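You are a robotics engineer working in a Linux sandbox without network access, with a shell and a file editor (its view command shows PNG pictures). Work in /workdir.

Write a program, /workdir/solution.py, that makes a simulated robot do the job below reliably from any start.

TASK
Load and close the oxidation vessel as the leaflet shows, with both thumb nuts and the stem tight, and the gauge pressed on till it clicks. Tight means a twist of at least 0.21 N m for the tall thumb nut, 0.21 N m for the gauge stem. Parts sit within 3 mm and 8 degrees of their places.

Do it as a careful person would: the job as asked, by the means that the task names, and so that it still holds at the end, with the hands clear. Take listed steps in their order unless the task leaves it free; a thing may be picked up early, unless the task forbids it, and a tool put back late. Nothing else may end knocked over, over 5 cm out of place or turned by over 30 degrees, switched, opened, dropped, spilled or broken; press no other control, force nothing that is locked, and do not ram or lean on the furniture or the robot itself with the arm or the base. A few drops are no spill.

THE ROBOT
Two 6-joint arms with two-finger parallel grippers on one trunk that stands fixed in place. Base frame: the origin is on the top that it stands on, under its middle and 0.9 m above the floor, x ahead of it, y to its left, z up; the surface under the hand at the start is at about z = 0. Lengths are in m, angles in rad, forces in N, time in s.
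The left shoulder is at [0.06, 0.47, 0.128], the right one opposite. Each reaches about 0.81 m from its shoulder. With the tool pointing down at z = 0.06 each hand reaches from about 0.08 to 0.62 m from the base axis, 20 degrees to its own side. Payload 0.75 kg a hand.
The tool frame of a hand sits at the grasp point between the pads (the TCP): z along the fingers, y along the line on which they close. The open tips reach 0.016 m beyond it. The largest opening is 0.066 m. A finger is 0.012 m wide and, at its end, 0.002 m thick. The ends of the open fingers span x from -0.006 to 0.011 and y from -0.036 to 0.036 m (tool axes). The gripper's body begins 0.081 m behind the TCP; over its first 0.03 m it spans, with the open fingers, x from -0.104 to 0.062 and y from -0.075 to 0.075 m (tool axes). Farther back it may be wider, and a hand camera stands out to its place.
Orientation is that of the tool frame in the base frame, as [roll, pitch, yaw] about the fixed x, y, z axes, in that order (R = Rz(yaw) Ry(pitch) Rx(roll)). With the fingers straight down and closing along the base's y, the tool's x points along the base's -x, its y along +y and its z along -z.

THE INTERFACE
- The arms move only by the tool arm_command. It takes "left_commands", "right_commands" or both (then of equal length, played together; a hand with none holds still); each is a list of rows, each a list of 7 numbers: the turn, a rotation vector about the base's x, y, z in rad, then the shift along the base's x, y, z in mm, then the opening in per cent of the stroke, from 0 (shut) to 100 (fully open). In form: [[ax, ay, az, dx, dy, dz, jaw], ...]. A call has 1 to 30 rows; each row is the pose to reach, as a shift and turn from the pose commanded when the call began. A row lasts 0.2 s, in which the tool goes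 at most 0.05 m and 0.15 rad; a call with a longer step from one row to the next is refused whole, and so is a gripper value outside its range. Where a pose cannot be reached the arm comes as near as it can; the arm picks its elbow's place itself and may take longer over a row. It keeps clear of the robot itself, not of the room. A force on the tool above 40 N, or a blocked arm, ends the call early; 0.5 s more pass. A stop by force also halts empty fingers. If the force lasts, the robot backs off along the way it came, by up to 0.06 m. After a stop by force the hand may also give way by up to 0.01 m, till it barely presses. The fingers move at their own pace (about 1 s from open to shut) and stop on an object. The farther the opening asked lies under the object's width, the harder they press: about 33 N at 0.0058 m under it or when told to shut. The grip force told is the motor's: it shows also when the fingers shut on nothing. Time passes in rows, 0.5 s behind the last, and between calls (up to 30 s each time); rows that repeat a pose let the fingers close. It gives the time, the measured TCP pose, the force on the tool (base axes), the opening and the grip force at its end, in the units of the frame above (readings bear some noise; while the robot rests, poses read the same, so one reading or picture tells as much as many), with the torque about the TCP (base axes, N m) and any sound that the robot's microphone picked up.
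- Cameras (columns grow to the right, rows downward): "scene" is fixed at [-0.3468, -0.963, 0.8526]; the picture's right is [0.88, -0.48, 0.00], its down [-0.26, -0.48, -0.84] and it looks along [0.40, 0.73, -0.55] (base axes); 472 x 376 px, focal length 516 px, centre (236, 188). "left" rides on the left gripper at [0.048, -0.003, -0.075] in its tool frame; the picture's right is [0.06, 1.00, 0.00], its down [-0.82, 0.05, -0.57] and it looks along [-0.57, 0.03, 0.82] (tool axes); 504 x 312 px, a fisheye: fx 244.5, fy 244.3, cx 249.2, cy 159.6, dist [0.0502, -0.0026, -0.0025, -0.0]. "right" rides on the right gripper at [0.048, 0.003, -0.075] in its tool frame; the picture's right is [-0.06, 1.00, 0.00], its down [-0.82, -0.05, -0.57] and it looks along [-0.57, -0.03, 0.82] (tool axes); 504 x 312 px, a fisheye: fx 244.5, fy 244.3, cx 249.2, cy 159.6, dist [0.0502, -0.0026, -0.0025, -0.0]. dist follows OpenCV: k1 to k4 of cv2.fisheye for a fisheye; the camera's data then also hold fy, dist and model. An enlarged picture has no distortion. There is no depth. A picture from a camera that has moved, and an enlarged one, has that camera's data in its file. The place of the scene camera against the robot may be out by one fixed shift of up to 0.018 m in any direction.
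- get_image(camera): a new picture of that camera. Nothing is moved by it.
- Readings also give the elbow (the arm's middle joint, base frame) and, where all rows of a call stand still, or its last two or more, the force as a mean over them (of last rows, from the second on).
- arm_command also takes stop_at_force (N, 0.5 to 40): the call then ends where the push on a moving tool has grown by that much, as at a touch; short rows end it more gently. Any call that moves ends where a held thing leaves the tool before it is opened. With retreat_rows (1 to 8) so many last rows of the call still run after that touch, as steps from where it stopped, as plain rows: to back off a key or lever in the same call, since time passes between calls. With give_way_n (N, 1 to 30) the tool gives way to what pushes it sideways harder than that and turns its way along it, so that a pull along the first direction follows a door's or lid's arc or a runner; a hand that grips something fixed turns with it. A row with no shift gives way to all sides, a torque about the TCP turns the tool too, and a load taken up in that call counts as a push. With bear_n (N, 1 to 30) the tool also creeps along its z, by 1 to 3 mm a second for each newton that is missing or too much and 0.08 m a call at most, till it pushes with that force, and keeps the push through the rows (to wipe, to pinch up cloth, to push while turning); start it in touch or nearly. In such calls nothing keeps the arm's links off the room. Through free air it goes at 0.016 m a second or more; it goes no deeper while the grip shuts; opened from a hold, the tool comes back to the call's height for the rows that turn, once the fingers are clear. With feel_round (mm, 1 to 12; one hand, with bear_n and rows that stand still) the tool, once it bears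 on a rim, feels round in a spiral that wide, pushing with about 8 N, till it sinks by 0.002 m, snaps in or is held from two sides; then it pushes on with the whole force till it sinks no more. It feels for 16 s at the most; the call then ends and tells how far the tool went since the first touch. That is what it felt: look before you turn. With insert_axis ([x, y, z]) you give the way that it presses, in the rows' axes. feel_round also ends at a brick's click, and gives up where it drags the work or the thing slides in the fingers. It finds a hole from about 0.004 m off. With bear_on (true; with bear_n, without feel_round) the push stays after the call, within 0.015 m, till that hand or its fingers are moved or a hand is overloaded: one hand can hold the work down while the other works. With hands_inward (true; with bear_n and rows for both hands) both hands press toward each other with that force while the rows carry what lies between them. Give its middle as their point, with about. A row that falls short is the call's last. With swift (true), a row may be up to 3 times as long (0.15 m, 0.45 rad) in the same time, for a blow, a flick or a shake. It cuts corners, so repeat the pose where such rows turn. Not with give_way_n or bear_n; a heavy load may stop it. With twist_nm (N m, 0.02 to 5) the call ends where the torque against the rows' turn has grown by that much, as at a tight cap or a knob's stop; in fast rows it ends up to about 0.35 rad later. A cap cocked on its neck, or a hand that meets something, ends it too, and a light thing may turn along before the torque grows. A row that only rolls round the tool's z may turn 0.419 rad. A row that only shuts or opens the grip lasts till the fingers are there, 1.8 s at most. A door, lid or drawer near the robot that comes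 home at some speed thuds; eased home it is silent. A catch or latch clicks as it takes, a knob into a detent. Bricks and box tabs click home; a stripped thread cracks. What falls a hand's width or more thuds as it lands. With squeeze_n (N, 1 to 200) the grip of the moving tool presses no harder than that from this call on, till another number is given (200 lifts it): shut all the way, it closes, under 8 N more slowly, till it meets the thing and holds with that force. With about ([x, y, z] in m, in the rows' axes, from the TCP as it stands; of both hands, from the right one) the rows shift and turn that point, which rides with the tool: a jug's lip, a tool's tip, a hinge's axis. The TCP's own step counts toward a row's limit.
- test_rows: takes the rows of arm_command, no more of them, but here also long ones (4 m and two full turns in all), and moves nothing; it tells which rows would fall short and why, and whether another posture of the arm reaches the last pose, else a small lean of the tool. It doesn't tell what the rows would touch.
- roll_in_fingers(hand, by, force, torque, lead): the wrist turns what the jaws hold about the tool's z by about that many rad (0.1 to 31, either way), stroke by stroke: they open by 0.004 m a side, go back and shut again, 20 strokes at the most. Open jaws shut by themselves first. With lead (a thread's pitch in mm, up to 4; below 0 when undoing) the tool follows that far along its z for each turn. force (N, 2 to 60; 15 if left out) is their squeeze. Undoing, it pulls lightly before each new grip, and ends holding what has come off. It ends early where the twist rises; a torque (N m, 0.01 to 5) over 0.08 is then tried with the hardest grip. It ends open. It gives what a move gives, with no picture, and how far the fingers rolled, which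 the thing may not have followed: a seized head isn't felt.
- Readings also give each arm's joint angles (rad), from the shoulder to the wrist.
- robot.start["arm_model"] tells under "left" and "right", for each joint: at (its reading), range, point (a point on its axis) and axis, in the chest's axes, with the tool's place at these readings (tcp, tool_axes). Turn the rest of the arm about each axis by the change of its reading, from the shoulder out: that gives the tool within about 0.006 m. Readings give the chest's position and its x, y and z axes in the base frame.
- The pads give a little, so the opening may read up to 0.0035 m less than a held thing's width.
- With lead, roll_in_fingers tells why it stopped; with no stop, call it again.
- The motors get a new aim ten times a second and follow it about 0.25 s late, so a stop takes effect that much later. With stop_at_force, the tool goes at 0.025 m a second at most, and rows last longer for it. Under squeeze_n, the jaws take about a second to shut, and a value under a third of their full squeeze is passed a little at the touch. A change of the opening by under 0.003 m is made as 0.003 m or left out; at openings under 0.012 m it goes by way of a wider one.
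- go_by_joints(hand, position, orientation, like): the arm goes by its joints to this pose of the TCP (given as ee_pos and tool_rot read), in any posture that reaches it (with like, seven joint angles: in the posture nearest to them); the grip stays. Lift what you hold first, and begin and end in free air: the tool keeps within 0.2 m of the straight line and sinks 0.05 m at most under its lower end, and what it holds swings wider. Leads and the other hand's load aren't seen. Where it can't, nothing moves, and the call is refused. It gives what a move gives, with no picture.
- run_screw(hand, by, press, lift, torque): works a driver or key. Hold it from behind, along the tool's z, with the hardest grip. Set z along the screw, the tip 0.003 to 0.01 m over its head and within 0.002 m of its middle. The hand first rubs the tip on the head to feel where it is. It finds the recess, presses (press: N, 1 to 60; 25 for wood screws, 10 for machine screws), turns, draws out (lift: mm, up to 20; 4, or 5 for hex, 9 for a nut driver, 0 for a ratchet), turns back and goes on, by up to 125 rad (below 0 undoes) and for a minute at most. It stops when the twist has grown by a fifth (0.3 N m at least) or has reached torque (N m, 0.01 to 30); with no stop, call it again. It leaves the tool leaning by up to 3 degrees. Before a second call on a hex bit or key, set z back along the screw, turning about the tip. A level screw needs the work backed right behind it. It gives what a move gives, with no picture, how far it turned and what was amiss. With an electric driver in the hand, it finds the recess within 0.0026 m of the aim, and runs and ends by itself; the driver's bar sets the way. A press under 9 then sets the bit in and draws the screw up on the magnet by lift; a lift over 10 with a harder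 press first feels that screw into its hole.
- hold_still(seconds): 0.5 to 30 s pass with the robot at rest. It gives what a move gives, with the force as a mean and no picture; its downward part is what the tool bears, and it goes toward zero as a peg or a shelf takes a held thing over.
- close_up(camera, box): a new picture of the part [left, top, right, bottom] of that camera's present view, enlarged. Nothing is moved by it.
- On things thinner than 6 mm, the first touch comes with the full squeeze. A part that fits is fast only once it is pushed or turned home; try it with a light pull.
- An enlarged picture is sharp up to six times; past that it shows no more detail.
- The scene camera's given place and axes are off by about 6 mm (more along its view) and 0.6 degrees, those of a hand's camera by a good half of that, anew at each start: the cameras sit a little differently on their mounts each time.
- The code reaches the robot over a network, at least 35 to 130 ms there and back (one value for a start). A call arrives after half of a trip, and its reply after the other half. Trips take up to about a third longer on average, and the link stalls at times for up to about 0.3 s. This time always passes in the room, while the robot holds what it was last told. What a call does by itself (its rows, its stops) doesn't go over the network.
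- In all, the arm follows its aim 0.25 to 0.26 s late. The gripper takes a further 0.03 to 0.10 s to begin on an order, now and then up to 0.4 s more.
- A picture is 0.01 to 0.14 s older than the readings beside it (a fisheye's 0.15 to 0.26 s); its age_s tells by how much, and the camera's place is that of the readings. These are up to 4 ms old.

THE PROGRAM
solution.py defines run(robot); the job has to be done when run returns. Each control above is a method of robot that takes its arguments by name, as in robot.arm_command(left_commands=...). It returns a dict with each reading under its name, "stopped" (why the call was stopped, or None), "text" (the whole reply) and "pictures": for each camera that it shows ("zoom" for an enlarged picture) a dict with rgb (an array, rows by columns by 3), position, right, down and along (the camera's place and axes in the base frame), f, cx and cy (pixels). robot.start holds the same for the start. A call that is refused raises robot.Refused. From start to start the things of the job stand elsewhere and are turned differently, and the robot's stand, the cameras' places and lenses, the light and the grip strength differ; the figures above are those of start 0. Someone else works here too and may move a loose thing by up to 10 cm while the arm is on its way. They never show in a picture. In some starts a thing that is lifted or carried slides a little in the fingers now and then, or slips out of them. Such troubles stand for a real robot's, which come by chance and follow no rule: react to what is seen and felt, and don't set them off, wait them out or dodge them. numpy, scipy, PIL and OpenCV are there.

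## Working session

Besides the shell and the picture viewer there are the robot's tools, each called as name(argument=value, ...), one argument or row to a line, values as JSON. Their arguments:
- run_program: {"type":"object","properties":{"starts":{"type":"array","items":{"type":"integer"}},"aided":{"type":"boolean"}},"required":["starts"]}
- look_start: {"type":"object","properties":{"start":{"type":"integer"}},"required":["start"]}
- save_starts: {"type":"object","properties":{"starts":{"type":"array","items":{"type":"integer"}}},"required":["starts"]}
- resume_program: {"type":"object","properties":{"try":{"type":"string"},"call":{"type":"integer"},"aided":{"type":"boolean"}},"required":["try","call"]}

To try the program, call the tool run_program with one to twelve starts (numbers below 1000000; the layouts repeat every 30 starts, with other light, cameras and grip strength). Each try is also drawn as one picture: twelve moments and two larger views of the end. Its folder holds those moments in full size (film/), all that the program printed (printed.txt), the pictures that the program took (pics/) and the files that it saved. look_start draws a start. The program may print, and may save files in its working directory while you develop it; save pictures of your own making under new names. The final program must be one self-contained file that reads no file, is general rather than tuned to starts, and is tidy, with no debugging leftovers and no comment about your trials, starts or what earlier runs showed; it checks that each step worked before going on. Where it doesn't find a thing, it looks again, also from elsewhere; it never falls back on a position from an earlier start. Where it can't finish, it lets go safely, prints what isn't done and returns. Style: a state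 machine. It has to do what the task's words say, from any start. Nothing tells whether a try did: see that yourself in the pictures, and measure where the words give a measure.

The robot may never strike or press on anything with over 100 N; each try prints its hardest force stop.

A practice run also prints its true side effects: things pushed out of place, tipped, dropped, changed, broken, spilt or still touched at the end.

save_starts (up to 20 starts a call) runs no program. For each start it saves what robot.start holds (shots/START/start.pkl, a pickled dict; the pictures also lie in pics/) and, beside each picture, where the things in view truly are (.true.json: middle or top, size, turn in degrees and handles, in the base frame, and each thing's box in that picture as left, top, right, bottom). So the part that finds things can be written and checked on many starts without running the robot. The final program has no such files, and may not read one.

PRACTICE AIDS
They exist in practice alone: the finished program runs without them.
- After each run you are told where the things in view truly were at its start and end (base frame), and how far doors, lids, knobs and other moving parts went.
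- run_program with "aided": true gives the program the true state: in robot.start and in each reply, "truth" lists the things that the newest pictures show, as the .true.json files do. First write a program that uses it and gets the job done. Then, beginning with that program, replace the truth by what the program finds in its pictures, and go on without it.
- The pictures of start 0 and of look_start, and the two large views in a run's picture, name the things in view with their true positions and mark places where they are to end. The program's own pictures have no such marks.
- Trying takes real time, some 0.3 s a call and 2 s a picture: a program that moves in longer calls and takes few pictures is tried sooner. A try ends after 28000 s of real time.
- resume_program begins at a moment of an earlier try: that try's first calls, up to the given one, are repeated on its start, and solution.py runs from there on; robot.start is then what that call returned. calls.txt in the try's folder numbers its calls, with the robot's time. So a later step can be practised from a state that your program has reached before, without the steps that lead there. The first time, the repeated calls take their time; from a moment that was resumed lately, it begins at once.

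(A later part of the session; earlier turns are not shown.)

run_program(
  starts=[114,115,116,117,118,119,120,121,122,123,124,143],
  aided=true,
)

```text
start 114: the program ran to its end; ended at 1336 s after 728 calls; force stops 0; side effects: none; picture: runs/043_start114/film.png
truly, at the start (base frame, m): glass liner middle [0.498, 0.248, 0.042], turned 18.0 degrees; copper coil middle [0.211, 0.311, 0.037], turned -9.0 degrees; white liner cover middle [0.48, 0.032, 0.009], turned 29.0 degrees; hold-down spring middle [0.258, 0.015, 0.008], turned 6.0 degrees; black seal ring middle [0.163, 0.171, 0.018], turned -111.0 degrees; steel vessel head middle [0.146, -0.273, 0.025], turned 89.0 degrees; steel washer middle [0.138, 0.105, 0.017], turned -111.0 degrees; steel washer middle [0.121, 0.058, 0.017], turned -111.0 degrees; copper gasket middle [0.245, -0.262, 0.017], turned -90.0 degrees; tall thumb nut middle [0.341, -0.256, 0.012], turned 29.0 degrees; tall thumb nut middle [0.343, -0.384, 0.014], turned -48.0 degrees; gauge stem middle [0.42, -0.145, 0.012], turned 111.0 degrees; pressure gauge middle [0.44, -0.053, 0.02], turned 153.0 degrees; peg board middle [0.245, -0.25, 0.011], turned -90.0 degrees; rib board middle [0.142, 0.115, 0.008], turned -111.0 degrees; leaflet middle [0.661, -0.174, 0.133], turned -93.0 degrees
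truly, at the end (base frame, m): glass liner middle [0.341, -0.03, 0.062], turned -13.0 degrees; copper coil middle [0.34, -0.03, 0.061], turned -128.0 degrees; white liner cover middle [0.34, -0.03, 0.11], turned 15.0 degrees; hold-down spring middle [0.341, -0.03, 0.118], turned 5.0 degrees; black seal ring middle [0.341, -0.03, 0.09], turned -174.0 degrees; steel vessel head middle [0.34, -0.031, 0.117], turned -90.0 degrees; steel washer middle [0.341, -0.091, 0.101], turned 180.0 degrees; steel washer middle [0.34, 0.032, 0.101], turned -170.0 degrees; copper gasket middle [0.341, -0.031, 0.133], turned 44.0 degrees; tall thumb nut middle [0.34, 0.032, 0.122], turned 172.0 degrees; tall thumb nut middle [0.34, -0.092, 0.122], turned -171.0 degrees; gauge stem middle [0.34, -0.031, 0.164], turned 168.0 degrees; pressure gauge middle [0.34, -0.031, 0.204], turned 91.0 degrees; steel ball pot middle [0.357, -0.652, 0.016], turned -78.0 degrees; black ball cup middle [0.25, -0.65, 0.006], turned -90.0 degrees; peg board middle [0.245, -0.25, 0.011], turned -90.0 degrees
reach: the liner is not where it was
check: the ring is not home
insert: the gasket does not go in
insert: the gasket does not go in
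The vessel is loaded and closed.

start 115: the program ran to its end; ended at 1417 s after 759 calls; force stops 0; side effects: none; picture: runs/043_start115/film.png
truly, at the start (base frame, m): glass liner middle [0.356, 0.15, 0.042], turned 162.0 degrees; copper coil middle [0.378, 0.082, 0.037], turned 171.0 degrees; white liner cover middle [0.198, 0.062, 0.009], turned -28.0 degrees; hold-down spring middle [0.141, 0.296, 0.008], turned 83.0 degrees; black seal ring middle [0.254, 0.283, 0.018], turned -94.0 degrees; steel vessel head middle [0.393, -0.215, 0.025], turned -86.0 degrees; steel washer middle [0.249, 0.213, 0.017], turned -94.0 degrees; steel washer middle [0.245, 0.163, 0.017], turned -94.0 degrees; copper gasket middle [0.222, -0.189, 0.017], turned -94.0 degrees; tall thumb nut middle [0.186, -0.253, 0.016], turned 176.0 degrees; tall thumb nut middle [0.128, -0.124, 0.014], turned 149.0 degrees; gauge stem middle [0.328, -0.035, 0.012], turned -154.0 degrees; pressure gauge middle [0.216, -0.351, 0.02], turned 90.0 degrees; peg board middle [0.223, -0.177, 0.011], turned -94.0 degrees; rib board middle [0.249, 0.223, 0.008], turned -94.0 degrees; leaflet middle [0.587, -0.144, 0.133], turned -96.0 degrees
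truly, at the end (base frame, m): glass liner middle [0.29, 0.02, 0.062], turned -16.0 degrees; copper coil middle [0.29, 0.02, 0.061], turned 157.0 degrees; white liner cover middle [0.29, 0.02, 0.11], turned -50.0 degrees; hold-down spring middle [0.289, 0.02, 0.118], turned -155.0 degrees; black seal ring middle [0.29, 0.02, 0.09], turned 91.0 degrees; steel vessel head middle [0.291, 0.021, 0.117], turned -90.0 degrees; steel washer middle [0.29, 0.082, 0.101], turned -163.0 degrees; steel washer middle [0.289, -0.042, 0.101], turned -169.0 degrees; copper gasket middle [0.291, 0.02, 0.133], turned 147.0 degrees; tall thumb nut middle [0.29, 0.082, 0.122], turned 6.0 degrees; tall thumb nut middle [0.29, -0.042, 0.122], turned -71.0 degrees; gauge stem middle [0.291, 0.021, 0.164], turned -6.0 degrees; pressure gauge middle [0.29, 0.021, 0.203], turned 1.0 degrees; steel ball pot middle [0.307, -0.602, 0.016], turned -78.0 degrees; black ball cup middle [0.2, -0.6, 0.006], turned -90.0 degrees; rib board middle [0.249, 0.225, 0.008], turned -94.0 degrees
The vessel is loaded and closed.

start 116: the program ran to its end; ended at 1433 s after 726 calls; force stops 0; side effects: none; picture: runs/043_start116/film.png
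truly, at the start (base frame, m): glass liner middle [0.233, -0.099, 0.042], turned -42.0 degrees; copper coil middle [0.346, 0.077, 0.037], turned -101.0 degrees; white liner cover middle [0.338, -0.001, 0.009], turned -154.0 degrees; hold-down spring middle [0.298, 0.218, 0.008], turned 157.0 degrees; black seal ring middle [0.174, 0.199, 0.018], turned -99.0 degrees; steel vessel head middle [-0.002, -0.22, 0.025], turned -89.0 degrees; steel washer middle [0.164, 0.13, 0.017], turned -99.0 degrees; steel washer middle [0.156, 0.081, 0.017], turned -99.0 degrees; copper gasket middle [0.115, -0.197, 0.017], turned -110.0 degrees; tall thumb nut middle [0.166, -0.062, 0.012], turned 79.0 degrees; tall thumb nut middle [0.148, -0.351, 0.014], turned -72.0 degrees; gauge stem middle [0.293, -0.274, 0.012], turned -7.0 degrees; pressure gauge middle [0.283, -0.197, 0.02], turned -170.0 degrees; leaflet middle [0.544, -0.156, 0.133], turned -101.0 degrees; rib board middle [0.165, 0.14, 0.008], turned -99.0 degrees; peg board middle [0.119, -0.186, 0.011], turned -110.0 degrees
truly, at the end (base frame, m): glass liner middle [0.24, 0.02, 0.062], turned 63.0 degrees; copper coil middle [0.24, 0.02, 0.061], turned -94.0 degrees; white liner cover middle [0.24, 0.02, 0.11], turned -157.0 degrees; hold-down spring middle [0.24, 0.02, 0.118], turned 163.0 degrees; black seal ring middle [0.241, 0.021, 0.09], turned 90.0 degrees; steel vessel head middle [0.24, 0.02, 0.117], turned -90.0 degrees; steel washer middle [0.24, -0.042, 0.101], turned -174.0 degrees; steel washer middle [0.24, 0.082, 0.101], turned 167.0 degrees; tall thumb nut middle [0.24, -0.042, 0.122], turned 15.0 degrees; tall thumb nut middle [0.24, 0.082, 0.122], turned -176.0 degrees; gauge stem middle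 [0.24, 0.02, 0.164], turned -97.0 degrees; pressure gauge middle [0.24, 0.02, 0.203], turned 138.0 degrees; steel ball pot middle [0.257, -0.602, 0.016], turned -78.0 degrees; black ball cup middle [0.15, -0.6, 0.006], turned -90.0 degrees; leaflet middle [0.499, -0.75, 0.133], turned -90.0 degrees; bronze thrust disc middle [0.15, -0.7, 0.005], turned -90.0 degrees
The vessel is loaded and closed.

start 117: the program ran to its end; ended at 1394 s after 741 calls; force stops 0; side effects: none; picture: runs/043_start117/film.png
truly, at the start (base frame, m): glass liner middle [0.383, -0.01, 0.042], turned 116.0 degrees; copper coil middle [0.312, 0.354, 0.037], turned -85.0 degrees; white liner cover middle [0.369, 0.28, 0.009], turned 111.0 degrees; hold-down spring middle [0.08, 0.298, 0.008], turned -52.0 degrees; black seal ring middle [0.235, 0.264, 0.018], turned -105.0 degrees; steel vessel head middle [0.439, -0.293, 0.025], turned -55.0 degrees; steel washer middle [0.218, 0.196, 0.017], turned -105.0 degrees; steel washer middle [0.205, 0.148, 0.017], turned -105.0 degrees; copper gasket middle [0.13, -0.078, 0.017], turned -74.0 degrees; tall thumb nut middle [0.41, 0.147, 0.012], turned 77.0 degrees; tall thumb nut middle [0.321, 0.164, 0.014], turned -24.0 degrees; gauge stem middle [0.246, 0.058, 0.012], turned 174.0 degrees; pressure gauge middle [0.117, -0.197, 0.02], turned 178.0 degrees; peg board middle [0.127, -0.067, 0.011], turned -74.0 degrees; leaflet middle [0.65, 0.081, 0.133], turned -70.0 degrees; rib board middle [0.22, 0.206, 0.008], turned -105.0 degrees
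truly, at the end (base frame, m): glass liner middle [0.34, 0.069, 0.062], turned 114.0 degrees; copper coil middle [0.34, 0.068, 0.061], turned 10.0 degrees; white liner cover middle [0.339, 0.069, 0.11], turned -160.0 degrees; black seal ring middle [0.341, 0.069, 0.09], turned 91.0 degrees; steel vessel head middle [0.34, 0.069, 0.117], turned -90.0 degrees; steel washer middle [0.34, 0.132, 0.101], turned -163.0 degrees; steel washer middle [0.34, 0.008, 0.101], turned -3.0 degrees; tall thumb nut middle [0.34, 0.132, 0.122], turned 176.0 degrees; tall thumb nut middle [0.34, 0.008, 0.122], turned 170.0 degrees; gauge stem middle [0.34, 0.069, 0.164], turned -82.0 degrees; pressure gauge middle [0.34, 0.069, 0.203], turned 63.0 degrees; steel ball pot middle [0.357, -0.552, 0.016], turned -78.0 degrees; black ball cup middle [0.25, -0.55, 0.006], turned -90.0 degrees; bronze thrust disc middle [0.25, -0.65, 0.005], turned -90.0 degrees; rib board middle [0.22, 0.207, 0.008], turned -105.0 degrees; leaflet middle [0.599, -0.7, 0.133], turned -90.0 degrees
carry: the left arm was stopped: stopped in row 5 (left hand): the held thing left the tool; the commanded pose is now the measured one
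The vessel is loaded and closed.

start 118: the program ran to its end; ended at 1372 s after 738 calls; force stops 0; side effects: none; picture: runs/043_start118/film.png
truly, at the start (base frame, m): glass liner middle [0.426, 0.132, 0.042], turned -109.0 degrees; copper coil middle [0.333, -0.091, 0.037], turned 143.0 degrees; white liner cover middle [0.053, 0.12, 0.009], turned -60.0 degrees; hold-down spring middle [0.308, 0.293, 0.008], turned -175.0 degrees; black seal ring middle [0.268, 0.22, 0.018], turned -113.0 degrees; steel vessel head middle [0.295, -0.23, 0.025], turned 97.0 degrees; steel washer middle [0.241, 0.155, 0.017], turned -113.0 degrees; steel washer middle [0.221, 0.109, 0.017], turned -113.0 degrees; copper gasket middle [0.132, -0.097, 0.017], turned -75.0 degrees; tall thumb nut middle [0.412, -0.134, 0.012], turned 25.0 degrees; tall thumb nut middle [0.128, -0.176, 0.02], turned 67.0 degrees; gauge stem middle [0.397, 0.208, 0.012], turned -42.0 degrees; pressure gauge middle [0.103, -0.302, 0.02], turned 12.0 degrees; rib board middle [0.244, 0.164, 0.008], turned -113.0 degrees; peg board middle [0.129, -0.086, 0.011], turned -75.0 degrees; leaflet middle [0.613, -0.049, 0.133], turned -79.0 degrees
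truly, at the end (base frame, m): glass liner middle [0.29, 0.02, 0.062], turned -21.0 degrees; copper coil middle [0.29, 0.021, 0.061], turned 67.0 degrees; white liner cover middle [0.291, 0.02, 0.11], turned -27.0 degrees; hold-down spring middle [0.29, 0.019, 0.118], turned -174.0 degrees; black seal ring middle [0.29, 0.02, 0.09], turned 85.0 degrees; steel vessel head middle [0.291, 0.019, 0.117], turned -90.0 degrees; steel washer middle [0.29, 0.082, 0.101], turned 173.0 degrees; steel washer middle [0.29, -0.042, 0.101], turned -173.0 degrees; copper gasket middle [0.291, 0.019, 0.133], turned 75.0 degrees; tall thumb nut middle [0.29, 0.082, 0.122], turned -28.0 degrees; tall thumb nut middle [0.29, -0.042, 0.122], turned 134.0 degrees; gauge stem middle [0.291, 0.019, 0.164], turned 170.0 degrees; pressure gauge middle [0.291, 0.019, 0.203], turned 131.0 degrees; steel ball pot middle [0.307, -0.602, 0.016], turned -78.0 degrees; black ball cup middle [0.2, -0.6, 0.006], turned -90.0 degrees; bronze thrust disc middle [0.2, -0.7, 0.005], turned -90.0 degrees
reach: the coil is not where it was
check: the ring is not home
The vessel is loaded and closed.

start 119: the program ran to its end; ended at 1444 s after 769 calls; force stops 0; side effects: none; picture: runs/043_start119/film.png
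truly, at the start (base frame, m): glass liner middle [0.506, 0.263, 0.042], turned 75.0 degrees; copper coil middle [0.021, 0.152, 0.037], turned 11.0 degrees; white liner cover middle [0.418, 0.075, 0.009], turned 113.0 degrees; hold-down spring middle [0.356, 0.354, 0.008], turned 138.0 degrees; black seal ring middle [0.184, 0.202, 0.018], turned -113.0 degrees; steel vessel head middle [0.362, -0.243, 0.025], turned -125.0 degrees; steel washer middle [0.158, 0.138, 0.017], turned -113.0 degrees; steel washer middle [0.138, 0.092, 0.017], turned -113.0 degrees; copper gasket middle [0.245, -0.144, 0.017], turned -92.0 degrees; tall thumb nut middle [0.433, 0.211, 0.012], turned 37.0 degrees; tall thumb nut middle [0.344, 0.16, 0.014], turned -18.0 degrees; gauge stem middle [0.378, -0.073, 0.012], turned 171.0 degrees; pressure gauge middle [0.158, -0.256, 0.02], turned 56.0 degrees; peg board middle [0.245, -0.132, 0.011], turned -92.0 degrees; rib board middle [0.161, 0.147, 0.008], turned -113.0 degrees; leaflet middle [0.626, -0.049, 0.133], turned -74.0 degrees
truly, at the end (base frame, m): glass liner middle [0.339, 0.07, 0.062], turned 136.0 degrees; white liner cover middle [0.34, 0.07, 0.109], turned 113.0 degrees; hold-down spring middle [0.339, 0.069, 0.118], turned 130.0 degrees; black seal ring middle [0.339, 0.07, 0.09], turned 101.0 degrees; steel vessel head middle [0.34, 0.069, 0.117], turned -90.0 degrees; steel washer middle [0.34, 0.132, 0.101], turned -174.0 degrees; steel washer middle [0.34, 0.008, 0.101], turned -173.0 degrees; tall thumb nut middle [0.34, 0.132, 0.122], turned -148.0 degrees; tall thumb nut middle [0.34, 0.008, 0.122], turned 103.0 degrees; gauge stem middle [0.34, 0.069, 0.164], turned -38.0 degrees; pressure gauge middle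 [0.34, 0.069, 0.203], turned -34.0 degrees; steel ball pot middle [0.357, -0.552, 0.016], turned -78.0 degrees; black ball cup middle [0.25, -0.55, 0.006], turned -90.0 degrees; bronze thrust disc middle [0.25, -0.65, 0.005], turned -90.0 degrees
reach: the liner is not where it was
check: the ring is not home
insert: the gasket does not go in
insert: the gasket does not go in
The vessel is loaded and closed.

start 120: the program ran to its end; ended at 1484 s after 766 calls; force stops 0; side effects: none; picture: runs/043_start120/film.png
truly, at the start (base frame, m): glass liner middle [0.368, -0.113, 0.042], turned 10.0 degrees; copper coil middle [0.3, 0.113, 0.037], turned -103.0 degrees; white liner cover middle [0.444, 0.242, 0.009], turned -85.0 degrees; hold-down spring middle [0.162, 0.303, 0.008], turned -74.0 degrees; black seal ring middle [0.081, 0.216, 0.018], turned -89.0 degrees; steel vessel head middle [0.276, -0.347, 0.025], turned 48.0 degrees; steel washer middle [0.082, 0.146, 0.017], turned -89.0 degrees; steel washer middle [0.083, 0.096, 0.017], turned -89.0 degrees; copper gasket middle [0.108, -0.165, 0.017], turned -81.0 degrees; tall thumb nut middle [0.08, -0.042, 0.016], turned 87.0 degrees; tall thumb nut middle [0.328, -0.041, 0.012], turned -37.0 degrees; gauge stem middle [0.327, -0.196, 0.012], turned -126.0 degrees; pressure gauge middle [0.215, -0.136, 0.02], turned 123.0 degrees; leaflet middle [0.55, -0.171, 0.133], turned -99.0 degrees; rib board middle [0.082, 0.156, 0.008], turned -89.0 degrees; peg board middle [0.106, -0.153, 0.011], turned -81.0 degrees
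truly, at the end (base frame, m): glass liner middle [0.24, -0.03, 0.062], turned 9.0 degrees; copper coil middle [0.24, -0.031, 0.061], turned 144.0 degrees; white liner cover middle [0.24, -0.03, 0.11], turned -111.0 degrees; hold-down spring middle [0.24, -0.03, 0.118], turned 46.0 degrees; black seal ring middle [0.24, -0.029, 0.09], turned 91.0 degrees; steel vessel head middle [0.241, -0.03, 0.117], turned 90.0 degrees; steel washer middle [0.24, -0.091, 0.101], turned -164.0 degrees; copper gasket middle [0.24, -0.031, 0.133], turned -81.0 degrees; tall thumb nut middle [0.24, -0.092, 0.122], turned -161.0 degrees; tall thumb nut middle [0.24, 0.032, 0.122], turned -175.0 degrees; gauge stem middle [0.241, -0.03, 0.164], turned 150.0 degrees; pressure gauge middle [0.241, -0.03, 0.203], turned 119.0 degrees; steel ball pot middle [0.257, -0.652, 0.016], turned -78.0 degrees; black ball cup middle [0.15, -0.65, 0.006], turned -90.0 degrees
The vessel is loaded and closed.

start 121: the program ran to its end; ended at 1544 s after 817 calls; force stops 0; side effects: none; picture: runs/043_start121/film.png
truly, at the start (base frame, m): glass liner middle [0.298, -0.161, 0.042], turned 103.0 degrees; copper coil middle [0.305, 0.19, 0.037], turned -3.0 degrees; white liner cover middle [0.315, 0.086, 0.009], turned 5.0 degrees; hold-down spring middle [0.377, 0.071, 0.008], turned -152.0 degrees; black seal ring middle [0.147, 0.203, 0.018], turned -85.0 degrees; steel vessel head middle [0.272, -0.282, 0.025], turned 10.0 degrees; steel washer middle [0.154, 0.133, 0.017], turned -85.0 degrees; steel washer middle [0.158, 0.083, 0.017], turned -85.0 degrees; copper gasket middle [0.091, -0.261, 0.017], turned -80.0 degrees; tall thumb nut middle [0.11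, -0.075, 0.012], turned 42.0 degrees; tall thumb nut middle [0.047, -0.217, 0.017], turned -103.0 degrees; gauge stem middle [0.386, 0.001, 0.012], turned 81.0 degrees; pressure gauge middle [0.139, -0.16, 0.02], turned 156.0 degrees; leaflet middle [0.551, -0.076, 0.133], turned -81.0 degrees; rib board middle [0.153, 0.143, 0.008], turned -85.0 degrees; peg board middle [0.088, -0.249, 0.011], turned -80.0 degrees
truly, at the end (base frame, m): glass liner middle [0.24, -0.03, 0.062], turned 104.0 degrees; copper coil middle [0.239, -0.031, 0.061], turned -123.0 degrees; white liner cover middle [0.241, -0.031, 0.11], turned -29.0 degrees; hold-down spring middle [0.241, -0.031, 0.118], turned -133.0 degrees; black seal ring middle [0.24, -0.03, 0.09], turned 99.0 degrees; steel vessel head middle [0.241, -0.031, 0.117], turned -90.0 degrees; steel washer middle [0.24, -0.091, 0.101], turned 7.0 degrees; steel washer middle [0.241, 0.031, 0.101], turned -175.0 degrees; tall thumb nut middle [0.24, 0.032, 0.122], turned 179.0 degrees; tall thumb nut middle [0.24, -0.092, 0.122], turned -121.0 degrees; gauge stem middle [0.241, -0.031, 0.164], turned 168.0 degrees; pressure gauge middle [0.241, -0.031, 0.203], turned -8.0 degrees; steel ball pot middle [0.257, -0.652, 0.016], turned -78.0 degrees; black ball cup middle [0.15, -0.65, 0.006], turned -90.0 degrees; peg board middle [0.088, -0.249, 0.011], turned -80.0 degrees
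reach: the liner is not where it was
check: the ring is not home
check: the ring is not home
insert: the washer does not go in
The vessel is loaded and closed.

start 122: the program ran to its end; ended at 1406 s after 737 calls; force stops 0; side effects: none; picture: runs/043_start122/film.png
truly, at the start (base frame, m): glass liner middle [0.412, -0.048, 0.042], turned -168.0 degrees; copper coil middle [0.326, 0.097, 0.037], turned 89.0 degrees; white liner cover middle [0.127, 0.353, 0.009], turned -130.0 degrees; hold-down spring middle [0.124, 0.134, 0.008], turned -5.0 degrees; black seal ring middle [0.306, 0.312, 0.018], turned -84.0 degrees; steel vessel head middle [0.344, -0.184, 0.025], turned -117.0 degrees; steel washer middle [0.314, 0.243, 0.017], turned -84.0 degrees; steel washer middle [0.319, 0.193, 0.017], turned -84.0 degrees; copper gasket middle [0.214, -0.199, 0.017], turned -82.0 degrees; tall thumb nut middle [0.121, -0.168, 0.012], turned -29.0 degrees; tall thumb nut middle [0.236, -0.065, 0.012], turned 78.0 degrees; gauge stem middle [0.06, -0.101, 0.012], turned 139.0 degrees; pressure gauge middle [0.166, -0.354, 0.02], turned 93.0 degrees; peg board middle [0.213, -0.187, 0.011], turned -82.0 degrees; rib board middle [0.312, 0.253, 0.008], turned -84.0 degrees; leaflet middle [0.569, -0.134, 0.133], turned -87.0 degrees
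truly, at the end (base frame, m): glass liner middle [0.29, 0.02, 0.062], turned -77.0 degrees; copper coil middle [0.29, 0.019, 0.061], turned -46.0 degrees; white liner cover middle [0.29, 0.02, 0.11], turned 20.0 degrees; hold-down spring middle [0.291, 0.019, 0.118], turned -122.0 degrees; black seal ring middle [0.29, 0.02, 0.09], turned 85.0 degrees; steel vessel head middle [0.291, 0.02, 0.117], turned 90.0 degrees; steel washer middle [0.29, 0.082, 0.101], turned 171.0 degrees; steel washer middle [0.29, -0.042, 0.101], turned 0.0 degrees; copper gasket middle [0.291, 0.02, 0.133], turned 37.0 degrees; tall thumb nut middle [0.29, 0.082, 0.122], turned -154.0 degrees; tall thumb nut middle [0.29, -0.042, 0.122], turned 7.0 degrees; gauge stem middle [0.291, 0.02, 0.164], turned -59.0 degrees; pressure gauge middle [0.291, 0.02, 0.203], turned -29.0 degrees; steel ball pot middle [0.307, -0.602, 0.016], turned -78.0 degrees; black ball cup middle [0.2, -0.6, 0.006], turned -90.0 degrees; rib board middle [0.312, 0.252, 0.008], turned -84.0 degrees
insert: the gasket does not go in
insert: the gasket does not go in
insert: the gauge does not go in
The vessel is loaded and closed.

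start 123: the program ran to its end; ended at 1462 s after 753 calls; force stops 0; side effects: none; picture: runs/043_start123/film.png
truly, at the start (base frame, m): glass liner middle [0.413, 0.06, 0.042], turned 66.0 degrees; copper coil middle [0.4, 0.187, 0.037], turned -177.0 degrees; white liner cover middle [0.325, 0.331, 0.009], turned -154.0 degrees; hold-down spring middle [0.531, 0.032, 0.008], turned -159.0 degrees; black seal ring middle [0.17, 0.19, 0.018], turned -76.0 degrees; steel vessel head middle [0.417, -0.286, 0.025], turned 1.0 degrees; steel washer middle [0.188, 0.122, 0.017], turned -76.0 degrees; steel washer middle [0.2, 0.073, 0.017], turned -76.0 degrees; copper gasket middle [0.204, -0.163, 0.017], turned -122.0 degrees; tall thumb nut middle [0.428, -0.203, 0.012], turned 27.0 degrees; tall thumb nut middle [0.461, -0.094, 0.014], turned -47.0 degrees; gauge stem middle [0.361, -0.166, 0.012], turned -104.0 degrees; pressure gauge middle [0.098, -0.218, 0.02], turned 24.0 degrees; rib board middle [0.185, 0.131, 0.008], turned -76.0 degrees; peg board middle [0.21, -0.153, 0.011], turned -122.0 degrees; leaflet middle [0.625, -0.235, 0.133], turned -93.0 degrees
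truly, at the end (base frame, m): glass liner middle [0.34, -0.03, 0.062], turned 94.0 degrees; copper coil middle [0.339, -0.029, 0.061], turned -85.0 degrees; white liner cover middle [0.34, -0.03, 0.11], turned -78.0 degrees; hold-down spring middle [0.34, -0.03, 0.118], turned -142.0 degrees; black seal ring middle [0.339, -0.029, 0.09], turned 121.0 degrees; steel vessel head middle [0.341, -0.03, 0.117], turned -90.0 degrees; steel washer middle [0.34, 0.032, 0.101], turned -46.0 degrees; steel washer middle [0.34, -0.092, 0.101], turned 161.0 degrees; copper gasket middle [0.341, -0.03, 0.133], turned 12.0 degrees; tall thumb nut middle [0.34, 0.032, 0.122], turned 132.0 degrees; tall thumb nut middle [0.34, -0.092, 0.122], turned -178.0 degrees; gauge stem middle [0.341, -0.03, 0.164], turned 169.0 degrees; pressure gauge middle [0.341, -0.03, 0.203], turned -111.0 degrees; steel ball pot middle [0.357, -0.652, 0.016], turned -78.0 degrees; black ball cup middle [0.25, -0.65, 0.006], turned -90.0 degrees; bronze thrust disc middle [0.25, -0.75, 0.005], turned -90.0 degrees
reach: the spring is not where it was
insert: the washer does not go in
The vessel is loaded and closed.

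start 124: the program ran to its end; ended at 1486 s after 788 calls; force stops 0; side effects: none; picture: runs/043_start124/film.png
truly, at the start (base frame, m): glass liner middle [0.443, 0.158, 0.042], turned 153.0 degrees; copper coil middle [0.55, 0.285, 0.037], turned 124.0 degrees; white liner cover middle [0.388, -0.012, 0.009], turned 159.0 degrees; hold-down spring middle [0.171, 0.017, 0.008], turned -180.0 degrees; black seal ring middle [0.23, 0.248, 0.018], turned -77.0 degrees; steel vessel head middle [0.322, -0.268, 0.025], turned -73.0 degrees; steel washer middle [0.246, 0.18, 0.017], turned -77.0 degrees; steel washer middle [0.257, 0.132, 0.017], turned -77.0 degrees; copper gasket middle [0.137, -0.175, 0.017], turned -67.0 degrees; tall thumb nut middle [0.097, 0.147, 0.012], turned -173.0 degrees; tall thumb nut middle [0.221, -0.314, 0.014], turned -167.0 degrees; gauge stem middle [0.396, -0.092, 0.012], turned 53.0 degrees; pressure gauge middle [0.328, -0.105, 0.02], turned -115.0 degrees; rib board middle [0.244, 0.19, 0.008], turned -77.0 degrees; peg board middle [0.132, -0.164, 0.011], turned -67.0 degrees; leaflet middle [0.586, -0.168, 0.133], turned -79.0 degrees
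truly, at the end (base frame, m): glass liner middle [0.29, 0.02, 0.062], turned -109.0 degrees; copper coil middle [0.29, 0.019, 0.061], turned 80.0 degrees; white liner cover middle [0.29, 0.02, 0.11], turned 66.0 degrees; hold-down spring middle [0.29, 0.019, 0.118], turned -179.0 degrees; black seal ring middle [0.29, 0.02, 0.09], turned 93.0 degrees; steel vessel head middle [0.29, 0.019, 0.117], turned 90.0 degrees; steel washer middle [0.29, -0.043, 0.101], turned 14.0 degrees; steel washer middle [0.29, 0.082, 0.101], turned -148.0 degrees; copper gasket middle [0.29, 0.02, 0.133], turned 162.0 degrees; tall thumb nut middle [0.29, -0.042, 0.122], turned 62.0 degrees; tall thumb nut middle [0.29, 0.082, 0.122], turned 164.0 degrees; gauge stem middle [0.29, 0.019, 0.164], turned -173.0 degrees; pressure gauge middle [0.29, 0.019, 0.203], turned 126.0 degrees; steel ball pot middle [0.307, -0.602, 0.016], turned -78.0 degrees; black ball cup middle [0.2, -0.6, 0.006], turned -90.0 degrees; bronze thrust disc middle [0.2, -0.7, 0.005], turned -90.0 degrees
lift: the liner is not in the hand
check: the ring is not home
lift: the stem is not in the hand
The vessel is loaded and closed.

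start 143: the program ran to its end; ended at 1451 s after 767 calls; force stops 0; side effects: none; picture: runs/043_start143/film.png
truly, at the start (base frame, m): glass liner middle [0.412, 0.205, 0.042], turned -156.0 degrees; copper coil middle [0.104, 0.327, 0.037], turned 171.0 degrees; white liner cover middle [0.291, 0.464, 0.009], turned 61.0 degrees; hold-down spring middle [0.498, 0.273, 0.008], turned -47.0 degrees; black seal ring middle [0.245, 0.34, 0.018], turned -90.0 degrees; steel vessel head middle [0.393, 0.004, 0.025], turned -131.0 degrees; steel washer middle [0.245, 0.27, 0.017], turned -90.0 degrees; steel washer middle [0.245, 0.22, 0.017], turned -90.0 degrees; copper gasket middle [0.173, -0.091, 0.017], turned -69.0 degrees; tall thumb nut middle [0.248, 0.083, 0.012], turned 73.0 degrees; tall thumb nut middle [0.126, 0.088, 0.014], turned 166.0 degrees; gauge stem middle [0.449, -0.143, 0.012], turned -133.0 degrees; pressure gauge middle [0.371, -0.196, 0.02], turned 105.0 degrees; steel ball pot middle [0.357, -0.552, 0.016], turned -78.0 degrees; rib board middle [0.245, 0.28, 0.008], turned -90.0 degrees; black ball cup middle [0.25, -0.55, 0.006], turned -90.0 degrees
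truly, at the end (base frame, m): glass liner middle [0.339, 0.07, 0.062], turned -66.0 degrees; copper coil middle [0.34, 0.07, 0.061], turned 167.0 degrees; white liner cover middle [0.339, 0.069, 0.11], turned 62.0 degrees; hold-down spring middle [0.339, 0.069, 0.118], turned -42.0 degrees; black seal ring middle [0.34, 0.069, 0.09], turned 89.0 degrees; steel vessel head middle [0.34, 0.069, 0.117], turned 90.0 degrees; steel washer middle [0.34, 0.132, 0.101], turned 164.0 degrees; steel washer middle [0.34, 0.008, 0.101], turned -18.0 degrees; copper gasket middle [0.34, 0.069, 0.133], turned -25.0 degrees; tall thumb nut middle [0.34, 0.008, 0.122], turned 87.0 degrees; tall thumb nut middle [0.34, 0.132, 0.122], turned -113.0 degrees; gauge stem middle [0.34, 0.069, 0.164], turned 141.0 degrees; pressure gauge middle [0.34, 0.069, 0.204], turned 94.0 degrees; steel ball pot middle [0.357, -0.552, 0.016], turned -78.0 degrees; black ball cup middle [0.25, -0.55, 0.006], turned -90.0 degrees; bronze thrust disc middle [0.25, -0.65, 0.005], turned -90.0 degrees
insert: the washer does not go in
insert: the washer does not go in
The vessel is loaded and closed.
```

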